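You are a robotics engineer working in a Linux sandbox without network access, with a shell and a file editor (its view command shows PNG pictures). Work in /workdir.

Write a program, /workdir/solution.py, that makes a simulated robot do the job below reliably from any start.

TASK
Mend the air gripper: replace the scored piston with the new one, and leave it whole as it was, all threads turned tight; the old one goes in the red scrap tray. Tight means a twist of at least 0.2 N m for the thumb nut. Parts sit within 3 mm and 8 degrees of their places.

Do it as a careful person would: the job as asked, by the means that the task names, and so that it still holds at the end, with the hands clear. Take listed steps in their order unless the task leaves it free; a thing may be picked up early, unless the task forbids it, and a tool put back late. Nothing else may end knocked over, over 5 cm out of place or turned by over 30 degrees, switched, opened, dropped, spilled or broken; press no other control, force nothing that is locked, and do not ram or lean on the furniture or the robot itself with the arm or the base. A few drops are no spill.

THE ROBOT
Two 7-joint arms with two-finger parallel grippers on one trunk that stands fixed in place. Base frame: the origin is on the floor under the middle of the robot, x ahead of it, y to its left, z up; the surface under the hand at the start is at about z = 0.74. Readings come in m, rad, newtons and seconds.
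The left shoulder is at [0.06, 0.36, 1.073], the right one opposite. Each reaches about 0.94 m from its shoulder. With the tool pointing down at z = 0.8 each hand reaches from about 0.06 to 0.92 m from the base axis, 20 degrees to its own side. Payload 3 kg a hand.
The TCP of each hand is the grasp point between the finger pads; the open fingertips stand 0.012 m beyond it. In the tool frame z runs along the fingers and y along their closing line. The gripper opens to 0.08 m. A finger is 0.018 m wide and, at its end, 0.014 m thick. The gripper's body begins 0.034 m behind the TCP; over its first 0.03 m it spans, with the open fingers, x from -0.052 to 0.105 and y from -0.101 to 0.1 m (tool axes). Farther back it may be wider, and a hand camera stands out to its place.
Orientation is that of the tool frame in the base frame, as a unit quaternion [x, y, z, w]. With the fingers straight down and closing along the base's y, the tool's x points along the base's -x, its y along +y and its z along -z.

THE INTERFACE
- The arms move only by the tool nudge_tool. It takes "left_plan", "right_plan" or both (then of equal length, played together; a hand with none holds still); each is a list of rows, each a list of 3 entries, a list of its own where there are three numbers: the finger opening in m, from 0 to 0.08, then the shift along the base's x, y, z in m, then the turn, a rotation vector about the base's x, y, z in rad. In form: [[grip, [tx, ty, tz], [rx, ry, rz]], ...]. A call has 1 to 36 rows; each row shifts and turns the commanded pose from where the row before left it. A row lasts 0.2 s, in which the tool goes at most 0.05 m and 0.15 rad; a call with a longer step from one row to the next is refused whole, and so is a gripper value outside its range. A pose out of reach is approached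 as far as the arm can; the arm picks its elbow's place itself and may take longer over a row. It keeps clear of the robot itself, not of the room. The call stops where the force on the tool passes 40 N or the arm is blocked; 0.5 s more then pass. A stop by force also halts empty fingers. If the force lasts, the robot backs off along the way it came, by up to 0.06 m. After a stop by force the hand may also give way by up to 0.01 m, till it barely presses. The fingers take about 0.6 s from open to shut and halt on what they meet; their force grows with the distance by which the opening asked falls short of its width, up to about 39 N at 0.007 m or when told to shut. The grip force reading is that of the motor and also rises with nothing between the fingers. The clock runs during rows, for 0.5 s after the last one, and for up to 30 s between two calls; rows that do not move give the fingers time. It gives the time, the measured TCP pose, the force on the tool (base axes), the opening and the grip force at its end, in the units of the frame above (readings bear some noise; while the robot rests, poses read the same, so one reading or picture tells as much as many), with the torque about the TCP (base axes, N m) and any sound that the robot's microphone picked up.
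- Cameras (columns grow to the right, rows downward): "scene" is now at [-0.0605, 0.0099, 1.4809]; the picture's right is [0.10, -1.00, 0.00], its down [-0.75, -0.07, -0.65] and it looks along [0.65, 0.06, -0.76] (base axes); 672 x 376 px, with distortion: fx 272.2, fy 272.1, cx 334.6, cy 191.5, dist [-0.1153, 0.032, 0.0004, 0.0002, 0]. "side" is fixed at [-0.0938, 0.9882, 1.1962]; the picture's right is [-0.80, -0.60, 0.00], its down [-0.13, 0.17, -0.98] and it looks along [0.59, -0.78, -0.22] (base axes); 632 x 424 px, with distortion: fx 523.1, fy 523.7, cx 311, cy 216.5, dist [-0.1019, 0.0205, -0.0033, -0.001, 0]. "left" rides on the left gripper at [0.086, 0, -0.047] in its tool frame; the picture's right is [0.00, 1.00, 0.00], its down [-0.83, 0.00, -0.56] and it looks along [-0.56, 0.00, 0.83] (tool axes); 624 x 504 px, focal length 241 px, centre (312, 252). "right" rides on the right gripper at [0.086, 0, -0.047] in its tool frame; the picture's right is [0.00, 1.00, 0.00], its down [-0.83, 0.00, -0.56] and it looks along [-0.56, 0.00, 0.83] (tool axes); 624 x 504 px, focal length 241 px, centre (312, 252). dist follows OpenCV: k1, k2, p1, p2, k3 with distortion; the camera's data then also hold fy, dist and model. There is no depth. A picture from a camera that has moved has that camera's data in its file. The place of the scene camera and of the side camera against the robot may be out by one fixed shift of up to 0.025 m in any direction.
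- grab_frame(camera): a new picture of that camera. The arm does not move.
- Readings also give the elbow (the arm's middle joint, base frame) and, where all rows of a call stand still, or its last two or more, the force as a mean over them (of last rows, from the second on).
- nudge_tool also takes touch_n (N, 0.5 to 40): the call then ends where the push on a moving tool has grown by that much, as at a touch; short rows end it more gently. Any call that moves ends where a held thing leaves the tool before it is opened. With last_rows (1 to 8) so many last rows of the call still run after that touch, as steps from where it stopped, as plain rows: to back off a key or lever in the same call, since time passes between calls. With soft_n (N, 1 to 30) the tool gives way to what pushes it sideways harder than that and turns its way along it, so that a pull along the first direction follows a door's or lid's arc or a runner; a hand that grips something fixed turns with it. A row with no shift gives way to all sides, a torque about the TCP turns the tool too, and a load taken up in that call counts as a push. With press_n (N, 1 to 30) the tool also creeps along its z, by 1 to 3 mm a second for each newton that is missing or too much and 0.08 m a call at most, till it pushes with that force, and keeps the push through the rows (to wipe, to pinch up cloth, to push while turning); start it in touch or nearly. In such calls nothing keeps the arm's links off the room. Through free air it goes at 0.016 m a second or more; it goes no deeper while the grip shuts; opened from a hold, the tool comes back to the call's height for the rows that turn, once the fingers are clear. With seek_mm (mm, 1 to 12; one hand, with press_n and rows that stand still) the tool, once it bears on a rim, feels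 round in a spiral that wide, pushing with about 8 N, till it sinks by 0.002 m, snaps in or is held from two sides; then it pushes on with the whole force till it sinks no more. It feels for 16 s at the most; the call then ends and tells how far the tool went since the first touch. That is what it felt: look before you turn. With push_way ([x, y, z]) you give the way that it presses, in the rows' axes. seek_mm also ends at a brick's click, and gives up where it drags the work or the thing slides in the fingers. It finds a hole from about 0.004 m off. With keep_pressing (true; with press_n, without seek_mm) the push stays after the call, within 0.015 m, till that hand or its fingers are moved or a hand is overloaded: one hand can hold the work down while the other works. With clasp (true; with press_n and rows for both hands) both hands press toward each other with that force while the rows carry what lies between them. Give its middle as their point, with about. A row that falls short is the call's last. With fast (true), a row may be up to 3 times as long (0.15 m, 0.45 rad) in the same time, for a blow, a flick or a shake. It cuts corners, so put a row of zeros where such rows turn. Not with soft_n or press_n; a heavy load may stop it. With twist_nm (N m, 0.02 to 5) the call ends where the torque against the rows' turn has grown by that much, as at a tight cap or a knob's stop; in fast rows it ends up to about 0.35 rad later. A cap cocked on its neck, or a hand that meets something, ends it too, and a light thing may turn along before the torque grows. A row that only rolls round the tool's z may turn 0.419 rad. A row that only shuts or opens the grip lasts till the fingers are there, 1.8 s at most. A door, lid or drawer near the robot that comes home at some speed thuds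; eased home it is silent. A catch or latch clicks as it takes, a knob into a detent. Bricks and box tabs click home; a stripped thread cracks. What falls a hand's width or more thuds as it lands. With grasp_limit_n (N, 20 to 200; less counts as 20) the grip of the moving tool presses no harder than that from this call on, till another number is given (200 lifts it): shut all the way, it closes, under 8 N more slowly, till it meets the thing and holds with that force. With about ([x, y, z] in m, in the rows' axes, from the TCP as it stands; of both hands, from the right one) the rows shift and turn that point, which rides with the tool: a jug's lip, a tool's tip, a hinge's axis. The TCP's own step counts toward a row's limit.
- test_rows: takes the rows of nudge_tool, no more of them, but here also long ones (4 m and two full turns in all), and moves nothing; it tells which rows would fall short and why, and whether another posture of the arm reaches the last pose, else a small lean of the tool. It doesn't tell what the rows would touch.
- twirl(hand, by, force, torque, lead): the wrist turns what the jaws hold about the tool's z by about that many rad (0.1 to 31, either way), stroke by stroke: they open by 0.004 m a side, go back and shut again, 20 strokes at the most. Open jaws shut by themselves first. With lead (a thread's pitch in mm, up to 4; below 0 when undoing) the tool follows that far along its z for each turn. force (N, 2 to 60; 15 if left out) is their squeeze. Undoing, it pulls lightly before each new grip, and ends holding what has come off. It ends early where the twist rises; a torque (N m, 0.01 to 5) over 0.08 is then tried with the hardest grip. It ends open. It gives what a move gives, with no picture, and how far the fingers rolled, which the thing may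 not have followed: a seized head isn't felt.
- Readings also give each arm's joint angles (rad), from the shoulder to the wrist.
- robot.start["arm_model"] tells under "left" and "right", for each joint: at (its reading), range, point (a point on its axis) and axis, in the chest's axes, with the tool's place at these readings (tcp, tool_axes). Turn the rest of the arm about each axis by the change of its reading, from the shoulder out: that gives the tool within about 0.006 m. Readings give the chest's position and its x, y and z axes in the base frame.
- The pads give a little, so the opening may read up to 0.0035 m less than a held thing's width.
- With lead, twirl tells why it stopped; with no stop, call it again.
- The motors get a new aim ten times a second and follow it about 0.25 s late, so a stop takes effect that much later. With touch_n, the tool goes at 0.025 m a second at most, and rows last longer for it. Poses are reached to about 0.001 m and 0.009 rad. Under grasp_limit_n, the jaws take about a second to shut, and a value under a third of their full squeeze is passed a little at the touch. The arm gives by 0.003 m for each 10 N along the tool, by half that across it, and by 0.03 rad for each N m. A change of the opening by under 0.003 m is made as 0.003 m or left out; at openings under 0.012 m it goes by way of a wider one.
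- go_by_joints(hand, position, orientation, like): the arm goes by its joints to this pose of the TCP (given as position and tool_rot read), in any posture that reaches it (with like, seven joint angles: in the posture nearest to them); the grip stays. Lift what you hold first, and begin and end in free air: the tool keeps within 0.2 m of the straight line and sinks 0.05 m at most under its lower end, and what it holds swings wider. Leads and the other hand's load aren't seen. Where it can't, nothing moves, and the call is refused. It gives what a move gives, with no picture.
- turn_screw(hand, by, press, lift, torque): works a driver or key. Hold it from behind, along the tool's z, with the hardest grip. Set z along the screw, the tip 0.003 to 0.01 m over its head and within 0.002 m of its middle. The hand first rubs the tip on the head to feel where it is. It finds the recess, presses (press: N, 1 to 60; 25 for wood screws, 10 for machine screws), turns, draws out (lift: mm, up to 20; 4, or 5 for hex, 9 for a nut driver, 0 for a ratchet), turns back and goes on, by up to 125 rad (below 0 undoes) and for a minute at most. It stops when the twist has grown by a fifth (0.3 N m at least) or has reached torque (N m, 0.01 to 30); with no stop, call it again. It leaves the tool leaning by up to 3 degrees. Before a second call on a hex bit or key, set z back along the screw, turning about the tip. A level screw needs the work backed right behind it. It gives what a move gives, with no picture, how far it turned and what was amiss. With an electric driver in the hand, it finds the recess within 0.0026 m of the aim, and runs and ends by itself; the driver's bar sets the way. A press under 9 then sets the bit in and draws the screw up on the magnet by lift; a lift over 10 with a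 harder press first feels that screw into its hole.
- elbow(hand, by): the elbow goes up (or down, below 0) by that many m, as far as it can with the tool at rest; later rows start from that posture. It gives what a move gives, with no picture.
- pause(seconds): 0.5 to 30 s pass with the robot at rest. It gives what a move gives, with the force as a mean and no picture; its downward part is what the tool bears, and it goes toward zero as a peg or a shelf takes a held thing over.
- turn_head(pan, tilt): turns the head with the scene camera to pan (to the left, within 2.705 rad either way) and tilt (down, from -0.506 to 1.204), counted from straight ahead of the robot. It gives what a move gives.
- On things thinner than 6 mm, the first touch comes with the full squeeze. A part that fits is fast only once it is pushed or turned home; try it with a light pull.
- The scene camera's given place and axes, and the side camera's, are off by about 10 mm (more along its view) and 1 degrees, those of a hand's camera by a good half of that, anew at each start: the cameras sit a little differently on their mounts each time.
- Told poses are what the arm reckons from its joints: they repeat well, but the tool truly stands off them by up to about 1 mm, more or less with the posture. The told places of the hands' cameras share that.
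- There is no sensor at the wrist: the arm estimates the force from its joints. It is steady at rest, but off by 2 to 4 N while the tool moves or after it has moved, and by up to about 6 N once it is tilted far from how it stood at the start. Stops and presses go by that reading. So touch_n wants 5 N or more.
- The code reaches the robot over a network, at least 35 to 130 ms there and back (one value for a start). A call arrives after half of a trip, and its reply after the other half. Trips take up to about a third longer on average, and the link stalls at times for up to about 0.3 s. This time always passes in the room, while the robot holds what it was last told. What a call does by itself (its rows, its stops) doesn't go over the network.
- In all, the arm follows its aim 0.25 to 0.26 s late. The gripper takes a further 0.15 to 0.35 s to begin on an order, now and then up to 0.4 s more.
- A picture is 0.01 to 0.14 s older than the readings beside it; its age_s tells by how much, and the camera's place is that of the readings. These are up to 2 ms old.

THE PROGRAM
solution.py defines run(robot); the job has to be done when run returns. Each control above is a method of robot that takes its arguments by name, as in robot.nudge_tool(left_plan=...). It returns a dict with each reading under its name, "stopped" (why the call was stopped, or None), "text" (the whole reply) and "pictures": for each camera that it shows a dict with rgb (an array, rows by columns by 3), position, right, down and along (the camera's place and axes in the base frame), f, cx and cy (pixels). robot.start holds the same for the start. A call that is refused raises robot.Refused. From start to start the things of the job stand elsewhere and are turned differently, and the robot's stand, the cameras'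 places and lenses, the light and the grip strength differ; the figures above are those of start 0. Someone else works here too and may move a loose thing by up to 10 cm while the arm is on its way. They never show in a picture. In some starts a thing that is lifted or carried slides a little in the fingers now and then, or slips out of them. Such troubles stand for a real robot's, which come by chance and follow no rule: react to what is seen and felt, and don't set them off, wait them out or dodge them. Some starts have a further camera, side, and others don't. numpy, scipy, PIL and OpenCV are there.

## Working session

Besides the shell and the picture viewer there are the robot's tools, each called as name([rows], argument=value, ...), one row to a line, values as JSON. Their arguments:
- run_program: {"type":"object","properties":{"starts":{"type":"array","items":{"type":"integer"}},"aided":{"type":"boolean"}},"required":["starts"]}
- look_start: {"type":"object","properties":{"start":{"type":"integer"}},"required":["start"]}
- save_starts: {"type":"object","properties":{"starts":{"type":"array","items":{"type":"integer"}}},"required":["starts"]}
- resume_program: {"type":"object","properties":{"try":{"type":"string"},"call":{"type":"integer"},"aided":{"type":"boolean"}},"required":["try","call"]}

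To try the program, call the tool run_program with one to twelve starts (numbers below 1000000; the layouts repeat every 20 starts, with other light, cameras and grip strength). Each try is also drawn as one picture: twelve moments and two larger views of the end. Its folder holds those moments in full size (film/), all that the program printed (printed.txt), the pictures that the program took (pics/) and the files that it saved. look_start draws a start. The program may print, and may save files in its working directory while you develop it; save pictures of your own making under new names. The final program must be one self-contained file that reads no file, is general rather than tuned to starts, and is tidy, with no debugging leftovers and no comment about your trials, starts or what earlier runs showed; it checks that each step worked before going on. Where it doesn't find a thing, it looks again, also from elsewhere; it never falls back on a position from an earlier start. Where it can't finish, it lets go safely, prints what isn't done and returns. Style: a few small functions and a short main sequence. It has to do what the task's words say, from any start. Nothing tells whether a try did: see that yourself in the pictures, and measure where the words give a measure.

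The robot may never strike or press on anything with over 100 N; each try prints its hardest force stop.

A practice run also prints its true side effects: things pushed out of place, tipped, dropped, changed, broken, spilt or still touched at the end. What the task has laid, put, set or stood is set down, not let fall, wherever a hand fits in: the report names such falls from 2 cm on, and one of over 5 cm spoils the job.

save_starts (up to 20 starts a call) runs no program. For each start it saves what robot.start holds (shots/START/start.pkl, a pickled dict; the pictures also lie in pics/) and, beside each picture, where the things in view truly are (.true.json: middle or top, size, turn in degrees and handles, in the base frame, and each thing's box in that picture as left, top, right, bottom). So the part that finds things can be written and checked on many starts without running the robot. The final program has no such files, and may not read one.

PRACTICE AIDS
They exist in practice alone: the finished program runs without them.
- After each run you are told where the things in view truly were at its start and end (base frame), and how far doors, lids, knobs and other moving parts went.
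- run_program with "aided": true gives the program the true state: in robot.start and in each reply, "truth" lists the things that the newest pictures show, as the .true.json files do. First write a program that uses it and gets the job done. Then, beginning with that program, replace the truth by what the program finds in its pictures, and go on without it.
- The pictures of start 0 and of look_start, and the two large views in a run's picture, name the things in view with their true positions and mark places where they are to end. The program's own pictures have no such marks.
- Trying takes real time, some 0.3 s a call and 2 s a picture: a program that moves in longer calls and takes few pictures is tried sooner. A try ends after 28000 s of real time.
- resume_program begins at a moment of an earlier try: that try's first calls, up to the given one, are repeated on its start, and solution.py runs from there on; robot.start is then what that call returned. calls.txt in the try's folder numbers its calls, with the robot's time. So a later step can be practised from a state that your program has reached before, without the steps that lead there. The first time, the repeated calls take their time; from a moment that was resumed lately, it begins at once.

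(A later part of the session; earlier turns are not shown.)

```bash
cd /workdir; for s in 21 22 27 31; do cat runs/018_start$s/printed.txt | cut -c1-1200; echo; done; cat t25.py
```

```text
open -0.02 -0.02 -0.03 -0.05 -0.03 -0.03 yaw -90.0
shut 0.03 0.00 0.02 0.02 squeeze 39.3 gap 0.0245
undo by 2 -0.07 -0.06 -0.05 -0.02 0.01 -0.04 -0.05 -0.04 -0.03 0.01 -0.02 0.00 yaw -67.0
undone 0.01 0.04 0.04 yaw 4.0
  up 5 -108.0 0.05 -0.03 -0.02 -0.11 0.00 0.04 | 0.04 0.05 yaw -62.0
  up 14 -126.0 0.01 -0.02 0.00 -0.05 -0.06 0.00 0.06 0.05 0.07 | 0.06 0.04 yaw -80.0
  up 17 -132.0 0.03 0.02 0.01 | 0.03 0.02 yaw -86.0
  up 20 -138.0 0.02 0.02 0.02 | -0.04 -0.06 yaw -92.0
  up 23 -144.0 0.04 0.12 0.17 | 0.08 0.05 yaw -98.0
  up 26 -150.0 0.17 0.27 0.37 | 0.24 0.19 yaw -104.0
  up 29 -156.0 0.32 0.32 0.33 | 0.26 0.18 yaw -109.0
second -90.0
undone -49.0
twirl 0.3 0.3 t 104.6 hand yaw -77 [0.6212 0.0302 0.8572] nut -66.0 | None | ['fingers rolled: 0.297', 'strokes: 1']
twirl 0.8 0.3 t 119.2 hand yaw -94 [0.6203 0.0292 0.8568] nut -109.0 | the twist at the wrist rose to the torque asked for | ['fingers rolled: 0.506', 'strokes: 2']
twirl 0.5 0.3 t 132.3 hand yaw -97 [0.6202 0.0293 0.8567] nut -112.0 | the twist at the wrist rose to the torque asked for | ['fingers rolled: 0.017', 'strokes: 2']
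twirl 0.5 0.45 t 146.7 hand yaw -129 [0.6196 0.0295 0.8569] nut -116.0 | None | ['fingers rolled: 0.506', 'strokes: 2']

open -0.08 -0.09 -0.06 -0.08 -0.08 -0.08 yaw -90.0
shut 0.00 0.00 -0.02 -0.02 squeeze 51.5 gap 0.0245
undo by 2 -0.10 -0.21 -0.19 -0.10 -0.06 -0.07 -0.11 -0.05 -0.09 -0.12 -0.15 -0.15 yaw -68.0
undone 0.03 0.04 0.03 yaw 4.0
  up 5 -108.0 0.00 0.03 0.01 0.06 -0.07 -0.01 | -0.03 -0.03 yaw -62.0
  up 14 -126.0 0.03 0.01 -0.01 0.01 -0.08 -0.03 0.05 0.07 0.08 | 0.11 0.10 yaw -80.0
  up 17 -132.0 -0.01 -0.04 0.02 | 0.00 0.01 yaw -87.0
  up 20 -138.0 0.00 0.01 0.04 | -0.01 0.00 yaw -92.0
  up 23 -144.0 0.17 0.17 0.20 | 0.12 0.12 yaw -98.0
  up 26 -150.0 0.20 0.28 0.16 | 0.06 0.04 yaw -104.0
  up 29 -156.0 0.33 0.32 0.45 | 0.11 0.27 yaw -110.0
second -90.0
undone -48.0
twirl 0.3 0.3 t 100.4 hand yaw -77 [0.6719 0.0799 0.8576] nut -65.0 | None | ['fingers rolled: 0.297', 'strokes: 1']
twirl 0.8 0.3 t 115.0 hand yaw -98 [0.6704 0.0794 0.8571] nut -112.0 | the twist at the wrist rose to the torque asked for | ['fingers rolled: 0.489', 'strokes: 2']
twirl 0.5 0.3 t 127.8 hand yaw -100 [0.6703 0.0795 0.857 ] nut -116.0 | the twist at the wrist rose to the torque asked for | ['fingers rolled: 0.017', 'strokes: 2']
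twirl 0.5 0.45 t 140.7 hand yaw -104 [0.6703 0.0797 0.8571] nut -117.0 | the twist at the wrist rose to the torque asked for | ['fingers rolled: 0.017', 'strokes: 2']

open -0.07 -0.06 -0.07 -0.06 -0.06 -0.06 yaw -90.0
shut -0.04 -0.04 0.01 -0.05 squeeze 41.9 gap 0.0246
undo by 2 -0.17 -0.23 -0.03 0.00 -0.05 0.05 -0.01 -0.03 -0.12 0.03 0.04 0.05 yaw -68.0
undone 0.09 0.08 0.07 yaw 4.0
  up 5 -108.0 0.05 0.08 0.05 -0.11 0.01 0.12 | 0.12 0.13 yaw -62.0
  up 14 -126.0 0.11 0.05 0.01 -0.01 0.05 -0.06 -0.12 -0.20 -0.07 | -0.07 -0.06 yaw -80.0
  up 17 -132.0 -0.07 -0.02 0.12 | 0.08 0.08 yaw -86.0
  up 20 -138.0 0.04 0.15 0.15 | 0.11 0.10 yaw -92.0
  up 23 -144.0 0.11 0.24 0.23 | 0.13 0.15 yaw -98.0
  up 26 -150.0 0.22 0.33 0.36 | 0.28 0.29 yaw -104.0
  up 29 -156.0 0.42 0.51 0.63 | 0.37 0.51 yaw -109.0
second -90.0
undone -50.0
twirl 0.3 0.3 t 103.7 hand yaw -77 [ 0.6207 -0.0206  0.8575] nut -66.0 | None | ['fingers rolled: 0.297', 'strokes: 1']
twirl 0.8 0.3 t 118.6 hand yaw -96 [ 0.6204 -0.0208  0.8578] nut -112.0 | the twist at the wrist rose to the torque asked for | ['fingers rolled: 0.489', 'strokes: 2']
twirl 0.5 0.3 t 131.5 hand yaw -99 [ 0.6202 -0.0213  0.8578] nut -114.0 | the twist at the wrist rose to the torque asked for | ['fingers rolled: 0.017', 'strokes: 2']
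twirl 0.5 0.45 t 145.0 hand yaw -105 [ 0.6199 -0.022   0.8573] nut -116.0 | the twist at the wrist rose to the torque asked for | ['fingers rolled: 0.017', 'strokes: 2']

open -0.03 -0.02 -0.03 -0.03 -0.02 -0.02 yaw -90.0
shut 0.00 0.03 -0.01 0.03 squeeze 48.1 gap 0.0245
undo by 2 -0.04 0.00 0.00 0.00 -0.01 0.02 0.00 -0.03 0.01 -0.04 -0.06 -0.06 yaw -67.0
undone -0.07 -0.04 -0.04 yaw 5.0
  up 5 -108.0 -0.12 -0.12 -0.12 -0.10 -0.17 -0.06 | -0.06 -0.05 yaw -62.0
  up 14 -126.0 -0.07 -0.12 -0.11 -0.08 -0.08 -0.02 0.00 0.03 0.02 | 0.03 0.02 yaw -80.0
  up 17 -132.0 0.03 0.00 -0.03 | -0.05 -0.05 yaw -86.0
  up 20 -138.0 0.01 0.04 0.11 | 0.07 0.06 yaw -92.0
  up 23 -144.0 0.15 0.11 0.07 | 0.04 -0.07 yaw -98.0
  up 26 -150.0 0.12 0.18 0.22 | 0.14 0.07 yaw -104.0
  up 29 -156.0 0.23 0.33 0.33 | 0.23 0.23 yaw -109.0
second -90.0
undone -49.0
twirl 0.3 0.3 t 107.0 hand yaw -77 [ 0.57   -0.0198  0.8572] nut -65.0 | None | ['fingers rolled: 0.297', 'strokes: 1']
twirl 0.8 0.3 t 122.3 hand yaw -101 [ 0.5702 -0.0197  0.8574] nut -115.0 | the twist at the wrist rose to the torque asked for | ['fingers rolled: 0.593', 'strokes: 2']
twirl 0.5 0.3 t 135.2 hand yaw -102 [ 0.5703 -0.0195  0.8573] nut -117.0 | the twist at the wrist rose to the torque asked for | ['fingers rolled: 0.017', 'strokes: 2']
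twirl 0.5 0.45 t 148.2 hand yaw -106 [ 0.5702 -0.0198  0.8573] nut -117.0 | the twist at the wrist rose to the torque asked for | ['fingers rolled: 0.017', 'strokes: 2']

from rp import *
from multiprocessing import Pool
cv2.setNumThreads(1)
def job(run):
    f=mend(R(0)); arm=f.arms[0]; arm.holds=lambda:True; res=[]
    L=open(f'runs/{run}/log.txt').read().split('\n')
    for a,l in enumerate(L):
        if not l.startswith('  hold '): continue
        n=int(L[a-1].split()[1]); p=pic(run,n); setp(f,p); v=view(p)
        part=min([q for q in f.parts[2:] if f' {q.name} at' in l],key=lambda q:np.linalg.norm(apply(q.pose,q.grip)-p['tool'][:3,3]))
        if part.name=='guide plate': f.parts[5].set(f.parts[5].pose,part)
        T=part.pose; e,tt=err(p,part,T); good=np.linalg.norm(e)<2.5 and abs(tt-tilt(T))<3
        arm.pose=p['tool']; f.look=lambda a:v; out=[]; bad=0
        for k,M in enumerate((pose(),pose((0,0,-0.004)),pose(turn=(0,14*DEG,0)),pose(turn=(0,-14*DEG,0)),pose(turn=(0,-30*DEG,0)))):
            if k and (not good or n%3): break
            part.set(arm.pose@M@inv(arm.pose)@T,arm); s=f.has_slid(arm,part); d=part.apart(part.pose,T)*1000
            out.append(f"{'S' if s else '-'} {d:4.1f} t{tilt(part.pose):2.0f}")
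            bad+= (s if k==0 else d>4.5)
        part.set(T)
        res.append(f"{run[4:]} {n} {part.name:14} {'good' if good else f'OFF {e} t{tt}'} {'BAD' if bad and good else ''} "+' | '.join(out))
    return res
with Pool(int(sys.argv[1])) as P:
    for r in P.imap(job,sys.argv[2:]): print('\n'.join(r),flush=True)
```

```bash
cd /workdir; grep -n "cover" runs/017_start21/log.txt | cut -c1-170 | tail -32; grep -n "PRINT" runs/017_start*/log.txt | cut -c1-170
```

```text
225:BRING cover plate -> None t=427.2 c229 wall=934
226:  examine cover plate [620 101 834]
231:  fit 1.05 moved 0.7 cover plate at [620 101 834] h0 t0 ERR [-0.3 0.9 -0.5] true y-90.0 t0
232:  examined -> True cover plate at [620 101 834] h0 t0 ERR [-0.3 0.9 -0.5] true y-90.0 t0
239:  hold ok 1.39 vs 1.40 by 0.0 cover plate at [440 104 754] h0 t0 ERR [0.0 0.7 -0.6] true y-90.0 t0
243:  examine cover plate [440 104 744]
248:  fit 1.01 moved 0.7 cover plate at [440 103 743] h0 t0 ERR [0.0 0.1 -0.6] true y-90.0 t0
249:  examined -> True cover plate at [440 103 744] h0 t0 ERR [0.0 0.1 0.0] true y-90.0 t0
476:BRING cover plate -> air gripper t=843.7 c501 wall=1678
477:  examine cover plate [440 103 744]
482:  fit 1.01 moved 0.4 cover plate at [440 103 744] h0 t0 ERR [-0.2 0.1 -0.4] true y-90.0 t0
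483:  examined -> True cover plate at [440 103 744] h0 t0 ERR [-0.2 0.1 0.0] true y-90.0 t0
490:  hold SLID 0.42 vs 0.66 by 43.7 cover plate at [621 95 938] h0 t32 ERR [20.7 -91.0 39.2] true y-90.0 t1
494:  hold SLID 0.51 vs 0.86 by 34.6 cover plate at [510 196 786] h-0 t30 ERR [19.3 -96.9 22.6] true y-90.0 t13
498:  hold ok 0.45 vs 0.52 by 0.0 cover plate at [440 104 771] h0 t11 ERR [20.4 -100.3 -6.3] true y-90.0 t23
502:  examine cover plate [440 105 762]
507:  fit 0.17 moved 11.2 cover plate at [430 106 762] h8 t11 ERR [9.9 -104.3 17.6] true y-90.0 t0
508:  fit 0.53 moved 3.0 cover plate at [419 184 748] h-0 t10 ERR [-0.7 -26.4 4.5] true y-90.0 t0
509:  anyhow 0.49 cover plate at [419 184 748] h-0 t10 ERR [-0.7 -26.4 4.5] true y-90.0 t0
510:  examined -> True cover plate at [419 184 748] h-0 t10 ERR [-0.7 -26.4 4.5] true y-90.0 t0
517:  hold SLID 0.74 vs 1.06 by 10.5 cover plate at [620 106 896] h-0 t11 ERR [-0.5 -22.3 -4.0] true y-89.0 t9
521:  hold ok 1.07 vs 1.08 by 0.0 cover plate at [521 186 756] h-0 t4 ERR [-0.5 -21.9 -0.1] true y-89.0 t2
525:  examine cover plate [521 186 744]
530:  fit 0.77 moved 11.8 cover plate at [521 198 744] h1 t0 ERR [0.1 -11.0 -0.4] true y-89.0 t0
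531:  fit 1.03 moved 0.7 cover plate at [521 209 743] h1 t0 ERR [0.1 0.3 -0.7] true y-89.0 t0
532:  anyhow 1.03 cover plate at [521 209 743] h1 t0 ERR [0.1 0.3 -0.7] true y-89.0 t0
533:  examined -> True cover plate at [521 209 744] h1 t0 ERR [0.1 0.3 0.0] true y-89.0 t0
540:  hold ok 1.34 vs 1.36 by 0.0 cover plate at [620 101 899] h0 t0 ERR [0.2 0.4 -0.6] true y-90.0 t0
544:  examine cover plate [621 101 834]
549:  fit 1.04 moved 0.9 cover plate at [621 101 833] h0 t0 ERR [-0.1 1.0 -1.2] true y-90.0 t0
550:  examined -> True cover plate at [621 101 833] h0 t0 ERR [-0.1 1.0 -1.2] true y-90.0 t0
runs/017_start23/log.txt:319:PRINT Trying again: the left hand was stopped on its way, or has lost its load.
runs/017_start23/log.txt:323:PRINT Trying again: the left hand was stopped on its way, or has lost its load.
runs/017_start23/log.txt:327:PRINT Trying again: the left hand was stopped on its way, or has lost its load.
runs/017_start23/log.txt:331:PRINT Trying again: the left hand was stopped on its way, or has lost its load.
runs/017_start23/log.txt:335:PRINT Trying again: the left hand was stopped on its way, or has lost its load.
runs/017_start23/log.txt:339:PRINT Trying again: the left hand was stopped on its way, or has lost its load.
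runs/017_start23/log.txt:343:PRINT Trying again: the left hand was stopped on its way, or has lost its load.
runs/017_start23/log.txt:344:PRINT The air gripper is not mended: the guide plate is not in its place.
runs/017_start23/log.txt:357:PRINT CRASH Trouble('the left hand was stopped on its way, or has lost its load')
runs/017_start26/log.txt:238:PRINT Trying again: the left hand was stopped on its way, or has lost its load.
runs/017_start26/log.txt:316:PRINT Trying again: the left hand was stopped on its way, or has lost its load.
runs/017_start26/log.txt:485:PRINT Trying again: there is no room to grasp the wedge.
runs/017_start26/log.txt:493:PRINT Trying again: there is no room to grasp the wedge.
runs/017_start26/log.txt:501:PRINT Trying again: there is no room to grasp the wedge.
runs/017_start26/log.txt:509:PRINT Trying again: there is no room to grasp the wedge.
runs/017_start26/log.txt:517:PRINT Trying again: there is no room to grasp the wedge.
runs/017_start26/log.txt:525:PRINT Trying again: there is no room to grasp the wedge.
runs/017_start26/log.txt:533:PRINT Trying again: there is no room to grasp the wedge.
runs/017_start26/log.txt:541:PRINT Trying again: there is no room to grasp the wedge.
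runs/017_start26/log.txt:542:PRINT The air gripper is not mended: the wedge is not in its place.
runs/017_start27/log.txt:323:PRINT Trying again: the guide plate could not be set down as planned.
runs/017_start27/log.txt:690:PRINT Trying again: the thumb nut does not get tight.
runs/017_start27/log.txt:1094:PRINT Trying again: the thumb nut does not get tight.
runs/017_start28/log.txt:288:PRINT Trying again: the left hand was stopped on its way, or has lost its load.
runs/017_start28/log.txt:299:PRINT Trying again: there is no room to grasp the jaw.
runs/017_start28/log.txt:307:PRINT Trying again: there is no room to grasp the jaw.
runs/017_start28/log.txt:315:PRINT Trying again: there is no room to grasp the jaw.
runs/017_start28/log.txt:323:PRINT Trying again: there is no room to grasp the jaw.
runs/017_start28/log.txt:331:PRINT Trying again: there is no room to grasp the jaw.
runs/017_start28/log.txt:339:PRINT Trying again: there is no room to grasp the jaw.
runs/017_start28/log.txt:347:PRINT Trying again: there is no room to grasp the jaw.
runs/017_start28/log.txt:348:PRINT The air gripper is not mended: the jaw is not in its place.
runs/017_start29/log.txt:288:PRINT Trying again: the left hand was stopped on its way, or has lost its load.
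runs/017_start29/log.txt:299:PRINT Trying again: there is no room to grasp the jaw.
runs/017_start29/log.txt:307:PRINT Trying again: there is no room to grasp the jaw.
runs/017_start29/log.txt:315:PRINT Trying again: there is no room to grasp the jaw.
runs/017_start29/log.txt:323:PRINT Trying again: there is no room to grasp the jaw.
runs/017_start29/log.txt:331:PRINT Trying again: there is no room to grasp the jaw.
runs/017_start29/log.txt:339:PRINT Trying again: there is no room to grasp the jaw.
runs/017_start29/log.txt:347:PRINT Trying again: there is no room to grasp the jaw.
runs/017_start29/log.txt:348:PRINT The air gripper is not mended: the jaw is not in its place.
runs/017_start31/log.txt:909:PRINT Trying again: the thumb nut does not get tight.
runs/017_start31/log.txt:1272:PRINT Trying again: the thumb nut does not get tight.
runs/017_start31/log.txt:1419:PRINT Trying again: the thumb nut does not come off.
```

```bash
cd /workdir; sed -n 483,522p runs/017_start21/log.txt | cut -c1-190; echo; sed -n 225,330p runs/017_start26/log.txt | grep -v '^   pic' | cut -c1-170
```

```text
  examined -> True cover plate at [440 103 744] h0 t0 ERR [-0.2 0.1 0.0] true y-90.0 t0
    . c511 t=856.8 l p=[439.0 169.1 780.7] e=[-0.6 -0.0 -0.3] y-90 l0 F=[-0 -0 3] Mz=-0.01 gap=74.0  
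    . c512 t=858.7 l p=[439.8 169.4 753.3] e=[0.2 0.3 0.0] y-90 l0 F=[0 -1 3] Mz=0.03 gap=74.0  
    . c513 t=860.5 l p=[439.6 169.3 753.3] e=[0.0 0.2 0.0] y-90 l0 F=[0 -1 2] Mz=0.04 gap=13.5  
    . c515 t=861.8 l p=[439.3 169.5 762.9] e=[-0.3 0.4 -0.1] y-90 l0 F=[-2 0 -1] Mz=-0.10 gap=13.5  
    . c516 t=865.1 l p=[620.4 166.9 908.2] e=[0.3 -0.3 -0.6] y-90 l-0 F=[-0 -1 2] Mz=0.01 gap=13.5  
   pic 73 c518
  hold SLID 0.42 vs 0.66 by 43.7 cover plate at [621 95 938] h0 t32 ERR [20.7 -91.0 39.2] true y-90.0 t1
    . c520 t=869.0 l p=[620.4 167.3 908.7] e=[0.3 0.1 -0.1] y-90 l-0 F=[-0 -0 1] Mz=-0.01 gap=13.5  
    . c521 t=871.6 l p=[510.3 269.9 767.0] e=[0.3 -0.1 0.9] y-90 l32 F=[0 0 4] Mz=0.01 gap=13.2  
   pic 74 c523
  hold SLID 0.51 vs 0.86 by 34.6 cover plate at [510 196 786] h-0 t30 ERR [19.3 -96.9 22.6] true y-90.0 t13
    . c525 t=875.4 l p=[510.4 269.6 776.0] e=[0.4 -0.4 -0.6] y-90 l32 F=[-0 -2 -0] Mz=-0.14 gap=13.2  
    . c526 t=877.8 l p=[439.9 179.5 776.7] e=[-0.1 -0.5 0.9] y-90 l50 F=[3 -1 4] Mz=0.11 gap=13.5  
   pic 75 c528
  hold ok 0.45 vs 0.52 by 0.0 cover plate at [440 104 771] h0 t11 ERR [20.4 -100.3 -6.3] true y-90.0 t23
    . c529 t=881.9 l p=[439.9 180.5 767.6] e=[-0.1 0.5 11.8] y-90 l50 F=[2 -2 1] Mz=-0.01 gap=13.5  STOP stopped in row 9 (left hand): the force on the tool changed by as much
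  lowered ok short 1.8
    . c530 t=883.4 l p=[440.0 180.5 768.0] e=[0.1 0.0 0.4] y-90 l50 F=[2 -2 2] Mz=0.03 gap=33.5  
  examine cover plate [440 105 762]
    . c532 t=887.5 l p=[440.4 104.7 889.5] e=[0.2 0.1 0.5] y0 l0 F=[-1 0 2] Mz=0.00 gap=80.0  
   pic 76 c534
    . c536 t=892.4 l p=[440.8 104.9 889.6] e=[0.6 0.3 0.6] y-90 l0 F=[-0 -1 3] Mz=-0.01 gap=80.0  
   pic 77 c538
  fit 0.17 moved 11.2 cover plate at [430 106 762] h8 t11 ERR [9.9 -104.3 17.6] true y-90.0 t0
  fit 0.53 moved 3.0 cover plate at [419 184 748] h-0 t10 ERR [-0.7 -26.4 4.5] true y-90.0 t0
  anyhow 0.49 cover plate at [419 184 748] h-0 t10 ERR [-0.7 -26.4 4.5] true y-90.0 t0
  examined -> True cover plate at [419 184 748] h-0 t10 ERR [-0.7 -26.4 4.5] true y-90.0 t0
    . c540 t=902.4 l p=[419.2 249.7 782.4] e=[-0.5 -0.5 -0.1] y-91 l-12 F=[-1 -1 2] Mz=0.11 gap=74.0  
    . c541 t=904.4 l p=[419.7 250.5 754.1] e=[0.0 0.3 -0.3] y-91 l-12 F=[2 -1 2] Mz=0.09 gap=74.0  
    . c542 t=906.3 l p=[419.5 250.6 754.2] e=[-0.2 0.4 -0.2] y-91 l-12 F=[0 0 7] Mz=0.09 gap=53.7  
    . c544 t=908.1 l p=[419.6 250.3 774.2] e=[-0.1 0.1 -0.1] y-91 l-12 F=[2 -0 2] Mz=0.00 gap=53.7  
    . c545 t=911.4 l p=[620.2 166.4 916.5] e=[1.0 0.0 0.1] y-90 l-3 F=[-0 0 1] Mz=0.07 gap=53.7  
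   pic 78 c547
  hold SLID 0.74 vs 1.06 by 10.5 cover plate at [620 106 896] h-0 t11 ERR [-0.5 -22.3 -4.0] true y-89.0 t9
    . c549 t=916.0 l p=[619.1 166.6 927.2] e=[-0.1 0.2 -0.5] y-90 l-3 F=[-1 -2 -0] Mz=0.10 gap=53.7  
    . c550 t=919.0 l p=[520.3 249.0 764.7] e=[0.3 -1.0 -0.3] y-90 l-13 F=[1 -1 1] Mz=0.10 gap=53.7  
   pic 79 c552
  hold ok 1.07 vs 1.08 by 0.0 cover plate at [521 186 756] h-0 t4 ERR [-0.5 -21.9 -0.1] true y-89.0 t2
    . c553 t=924.9 l p=[520.9 249.6 754.2] e=[0.9 -0.4 9.2] y-90 l-13 F=[1 1 2] Mz=0.20 gap=53.7  STOP stopped in row 11 (left hand): the force on the tool changed by as muc

BRING cover plate -> None t=422.5 c229 wall=945
  examine cover plate [620 -50 834]
    . c231 t=426.4 l p=[620.7 -49.3 960.4] e=[0.3 0.2 -0.7] y0 l0 F=[1 -2 2] Mz=0.11 gap=79.9  
    . c235 t=431.1 l p=[620.2 -49.1 960.9] e=[-0.2 0.4 -0.2] y-90 l0 F=[0 1 0] Mz=0.18 gap=79.9  
  fit 0.87 moved 1.7 cover plate at [620 -49 833] h-0 t0 ERR [-0.3 1.4 -1.1] true y-90.0 t0
  examined -> True cover plate at [620 -49 833] h-0 t0 ERR [-0.3 1.4 -1.1] true y-90.0 t0
    . c239 t=434.6 l p=[619.7 18.2 874.8] e=[-0.1 0.8 -0.2] y-90 l0 F=[0 -0 2] Mz=0.12 gap=73.9  
    . c240 t=436.7 l p=[619.7 17.4 842.2] e=[-0.1 -0.0 0.0] y-90 l0 F=[-1 -1 3] Mz=0.23 gap=73.9  
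    . c241 t=438.6 l p=[620.0 17.8 842.3] e=[0.2 0.4 0.1] y-90 l0 F=[-1 -1 2] Mz=0.10 gap=53.8  
    . c243 t=442.3 l p=[619.8 17.5 908.7] e=[-0.0 0.1 -0.4] y-90 l0 F=[3 -2 2] Mz=-0.09 gap=53.8  
    . c244 t=443.9 l p=[565.1 84.9 905.1] e=[55.1 -65.1 142.0] y-90 l-0 F=[1 -2 2] Mz=0.12 gap=1.0  STOP stopped in row 6 (left hand): the held thing left the tool; the c
PRINT Trying again: the left hand was stopped on its way, or has lost its load.
    . c245 t=445.2 l p=[565.0 85.0 905.1] e=[-0.1 0.1 0.0] y-90 l-0 F=[0 -1 2] Mz=0.20 gap=21.0  
  examine cover plate [565 18 896]
    . c247 t=448.8 l p=[564.7 18.8 1023.0] e=[-0.2 0.3 -0.1] y0 l0 F=[2 -2 1] Mz=0.16 gap=80.0  
    . c251 t=453.5 l p=[564.8 18.9 1023.2] e=[-0.1 0.4 0.1] y-90 l0 F=[0 -2 1] Mz=0.09 gap=80.0  
  fit 0.27 moved 2.6 cover plate at [567 17 896] h1 t0 ERR [95.2 63.2 144.0] true y-94.0 t12
  fit 0.93 moved 15.7 cover plate at [471 -44 746] h-5 t0 ERR [-1.4 2.0 -5.5] true y-94.0 t12
  anyhow 0.71 cover plate at [471 -44 746] h-5 t0 ERR [-1.4 2.0 -5.5] true y-94.0 t12
  examined -> True cover plate at [471 -44 746] h-5 t0 ERR [-1.4 2.0 -5.5] true y-94.0 t12
BRING jaw -> None t=454.6 c253 wall=1007
  examine jaw [620 -19 847]
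    . c255 t=462.8 l p=[620.3 -18.8 942.9] e=[-0.1 0.4 -0.1] y0 l0 F=[-1 -3 3] Mz=0.10 gap=80.0  
    . c259 t=467.5 l p=[620.1 -18.3 943.1] e=[-0.3 0.9 0.1] y-90 l0 F=[1 -1 4] Mz=0.22 gap=80.0  
  fit 0.66 moved 0.7 jaw at [620 -19 847] h1 t0 ERR [-0.3 1.2 -0.3] true y90.0 t0
  examined -> True jaw at [620 -19 847] h1 t0 ERR [-0.3 1.2 -0.3] true y90.0 t0
    . c263 t=470.7 l p=[619.8 -24.6 918.3] e=[0.0 0.2 -0.1] y-89 l0 F=[0 -1 0] Mz=0.17 gap=44.0  
    . c264 t=473.8 l p=[620.0 -25.2 858.8] e=[0.2 -0.4 -0.9] y-89 l0 F=[0 -2 1] Mz=0.03 gap=44.0  
    . c265 t=475.7 l p=[619.7 -24.3 859.5] e=[-0.1 0.5 -0.2] y-89 l0 F=[0 -1 2] Mz=0.03 gap=23.9  
    . c267 t=478.0 l p=[619.6 -24.3 891.4] e=[-0.2 0.5 -0.4] y-89 l0 F=[-0 -1 -1] Mz=0.11 gap=23.9  
    . c268 t=480.4 l p=[539.0 90.0 802.1] e=[-1.0 0.0 0.3] y-90 l-0 F=[0 -0 1] Mz=0.20 gap=23.9  
  hold ok 1.46 vs 1.46 by 0.0 jaw at [539 96 789] h0 t0 ERR [0.3 1.0 -0.8] true y90.0 t0
    . c271 t=484.9 l p=[540.1 90.4 791.6] e=[0.1 0.4 9.8] y-90 l-0 F=[0 -2 1] Mz=0.18 gap=23.9  STOP stopped in row 10 (left hand): the force on the tool changed by as mu
  lowered ok short -0.2
    . c272 t=486.3 l p=[540.3 90.3 791.7] e=[0.2 -0.1 0.1] y-90 l-0 F=[-0 -2 3] Mz=0.18 gap=43.9  
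  examine jaw [540 96 779]
    . c274 t=490.0 l p=[539.8 94.6 875.3] e=[-0.4 -1.1 0.3] y0 l0 F=[2 -2 0] Mz=0.13 gap=79.9  
    . c278 t=494.7 l p=[539.9 95.0 874.8] e=[-0.3 -0.7 -0.2] y-90 l0 F=[1 -1 2] Mz=0.14 gap=79.9  
  fit 0.80 moved 0.7 jaw at [540 96 778] h0 t0 ERR [-0.2 0.5 -0.5] true y90.0 t0
  examined -> True jaw at [540 96 779] h0 t0 ERR [-0.2 0.6 0.0] true y90.0 t0
BRING jaw -> None t=495.8 c280 wall=1078
  examine jaw [620 -80 847]
    . c282 t=499.7 l p=[619.8 -80.0 943.9] e=[-0.6 -0.1 0.9] y0 l0 F=[1 -2 4] Mz=0.19 gap=79.9  
    . c286 t=504.4 l p=[620.4 -79.8 943.0] e=[-0.0 0.1 0.0] y-90 l0 F=[-1 -1 3] Mz=0.10 gap=79.9  
  fit 0.71 moved 1.1 jaw at [620 -80 846] h-180 t0 ERR [-0.1 0.7 -0.9] true y-90.0 t0
  examined -> True jaw at [620 -80 846] h-180 t0 ERR [-0.1 0.6 -0.9] true y-90.0 t0
    . c290 t=507.6 l p=[620.5 -74.2 917.3] e=[0.7 0.2 -0.5] y-90 l0 F=[-1 -2 3] Mz=0.23 gap=43.9  
    . c291 t=510.8 l p=[620.0 -74.7 859.4] e=[0.2 -0.3 0.3] y-90 l0 F=[1 -2 1] Mz=0.27 gap=43.9  
    . c292 t=512.6 l p=[620.0 -74.5 859.0] e=[0.2 -0.1 -0.1] y-90 l0 F=[1 -2 2] Mz=0.27 gap=23.9  
    . c294 t=515.0 l p=[620.1 -73.9 892.1] e=[0.3 0.5 0.2] y-90 l0 F=[1 -1 -1] Mz=0.10 gap=23.9  
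    . c295 t=517.5 l p=[469.7 -160.5 801.9] e=[-0.3 -0.5 -0.0] y-90 l-0 F=[-0 -2 -1] Mz=0.09 gap=23.9  
  hold ok 1.38 vs 1.40 by 0.0 jaw at [470 -166 789] h180 t0 ERR [-0.1 0.9 -0.9] true y-90.0 t0
    . c298 t=522.5 l p=[470.4 -160.0 791.0] e=[0.4 0.0 9.1] y-90 l-0 F=[0 -1 -0] Mz=0.27 gap=23.9  STOP stopped in row 12 (left hand): the force on the tool changed by as
  lowered ok short -0.9
    . c299 t=524.1 l p=[470.5 -160.1 791.2] e=[0.1 -0.1 0.2] y-90 l0 F=[1 -1 3] Mz=0.27 gap=43.9  
  examine jaw [470 -166 779]
    . c301 t=527.8 l p=[470.6 -166.5 874.7] e=[0.2 -0.8 -0.3] y-0 l0 F=[-1 -1 -0] Mz=0.10 gap=79.9  
    . c305 t=532.5 l p=[470.0 -165.4 874.9] e=[-0.4 0.3 -0.1] y-90 l0 F=[2 0 3] Mz=0.23 gap=79.9  
  fit 0.73 moved 1.5 jaw at [470 -166 778] h179 t0 ERR [0.4 0.9 -1.3] true y-90.0 t0
  examined -> True jaw at [470 -166 779] h179 t0 ERR [0.3 0.7 0.0] true y-90.0 t0
BRING guide plate -> None t=533.6 c307 wall=1146
  examine guide plate [620 -50 813]
    . c309 t=537.7 l p=[620.8 -50.0 939.9] e=[0.4 -0.5 0.1] y0 l0 F=[1 -2 3] Mz=0.05 gap=79.9  
    . c313 t=542.5 l p=[620.5 -49.6 939.5] e=[0.1 -0.1 -0.3] y-90 l0 F=[-0 -0 2] Mz=0.16 gap=79.9  
  fit 0.71 moved 1.8 guide plate at [620 -49 811] h-0 t0 ERR [-0.1 0.5 -1.7] true y-90.0 t0
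  examined -> True guide plate at [620 -49 811] h-0 t0 ERR [-0.2 0.5 -1.7] true y-90.0 t0
    . c317 t=546.3 l p=[619.9 -50.1 847.4] e=[0.1 -0.6 0.6] y-90 l0 F=[1 -1 2] Mz=0.12 gap=73.9  
    . c318 t=548.6 l p=[619.7 -49.2 809.7] e=[-0.1 0.3 -0.1] y-90 l0 F=[-1 -4 2] Mz=0.20 gap=73.9  
    . c319 t=550.5 l p=[619.7 -48.9 809.7] e=[-0.1 0.6 -0.1] y-90 l0 F=[-1 -2 4] Mz=0.32 gap=53.9  
    . c321 t=554.4 l p=[619.7 -48.8 874.3] e=[-0.1 0.7 -1.1] y-90 l0 F=[-1 -4 -3] Mz=0.13 gap=53.9  
    . c322 t=557.6 l p=[360.1 -48.7 765.3] e=[0.1 1.3 -0.1] y-90 l-0 F=[2 -1 -1] Mz=0.20 gap=53.9  
  hold SLID 1.00 vs 1.18 by 23.0 guide plate at [360 -49 764] h0 t25 ERR [0.2 0.7 -4.8] true y-90.0 t0
    . c326 t=562.6 l p=[360.7 -49.6 802.0] e=[0.7 0.4 -0.6] y-90 l-0 F=[2 -1 -4] Mz=0.10 gap=53.9  
    . c327 t=565.8 l p=[468.4 154.6 784.2] e=[-1.6 -5.4 16.2] y-90 l-25 F=[1 -2 -4] Mz=0.02 gap=53.8  STOP stopped in row 12 (left hand): the force on the tool passed its
PRINT Trying again: the left hand was stopped on its way, or has lost its load.
    . c328 t=567.7 l p=[468.8 154.5 777.3] e=[0.4 -0.1 143.1] y-90 l-25 F=[2 -1 -5] Mz=-0.03 gap=53.9  STOP stopped in row 6 (left hand): the force on the tool changed by
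    . c329 t=569.1 l p=[468.3 154.6 777.8] e=[-0.5 0.1 0.5] y-90 l-25 F=[1 -1 1] Mz=-0.02 gap=73.9  
  examine guide plate [469 154 776]
    . c331 t=572.6 l p=[468.2 153.5 903.4] e=[-0.5 -0.1 0.3] y0 l-0 F=[-1 -1 3] Mz=0.04 gap=79.9  
    . c335 t=577.3 l p=[468.5 152.3 903.3] e=[-0.2 -1.3 0.2] y-90 l0 F=[1 -1 1] Mz=0.10 gap=79.9  
  fit 0.34 moved 4.8 guide plate at [466 150 776] h0 t0 ERR [-2.9 1.6 19.0] true y-90.0 t0
  fit 0.48 moved 0.6 guide plate at [468 147 766] h0 t10 ERR [-0.8 -0.6 9.1] true y-90.0 t0
  anyhow 0.47 guide plate at [468 147 766] h0 t10 ERR [-0.8 -0.6 9.1] true y-90.0 t0
  examined -> True guide plate at [468 147 766] h0 t10 ERR [-0.8 -0.6 9.1] true y-90.0 t0
    . c339 t=587.5 l p=[468.3 148.1 812.9] e=[0.1 0.4 -0.1] y-90 l12 F=[0 -2 4] Mz=0.16 gap=73.9  
    . c340 t=590.2 l p=[467.8 147.8 764.3] e=[-0.4 0.1 -0.3] y-90 l12 F=[0 -2 4] Mz=0.28 gap=73.9  
    . c341 t=592.1 l p=[467.6 147.7 764.6] e=[-0.6 0.0 -0.0] y-90 l12 F=[-1 -0 4] Mz=0.20 gap=53.8  
```

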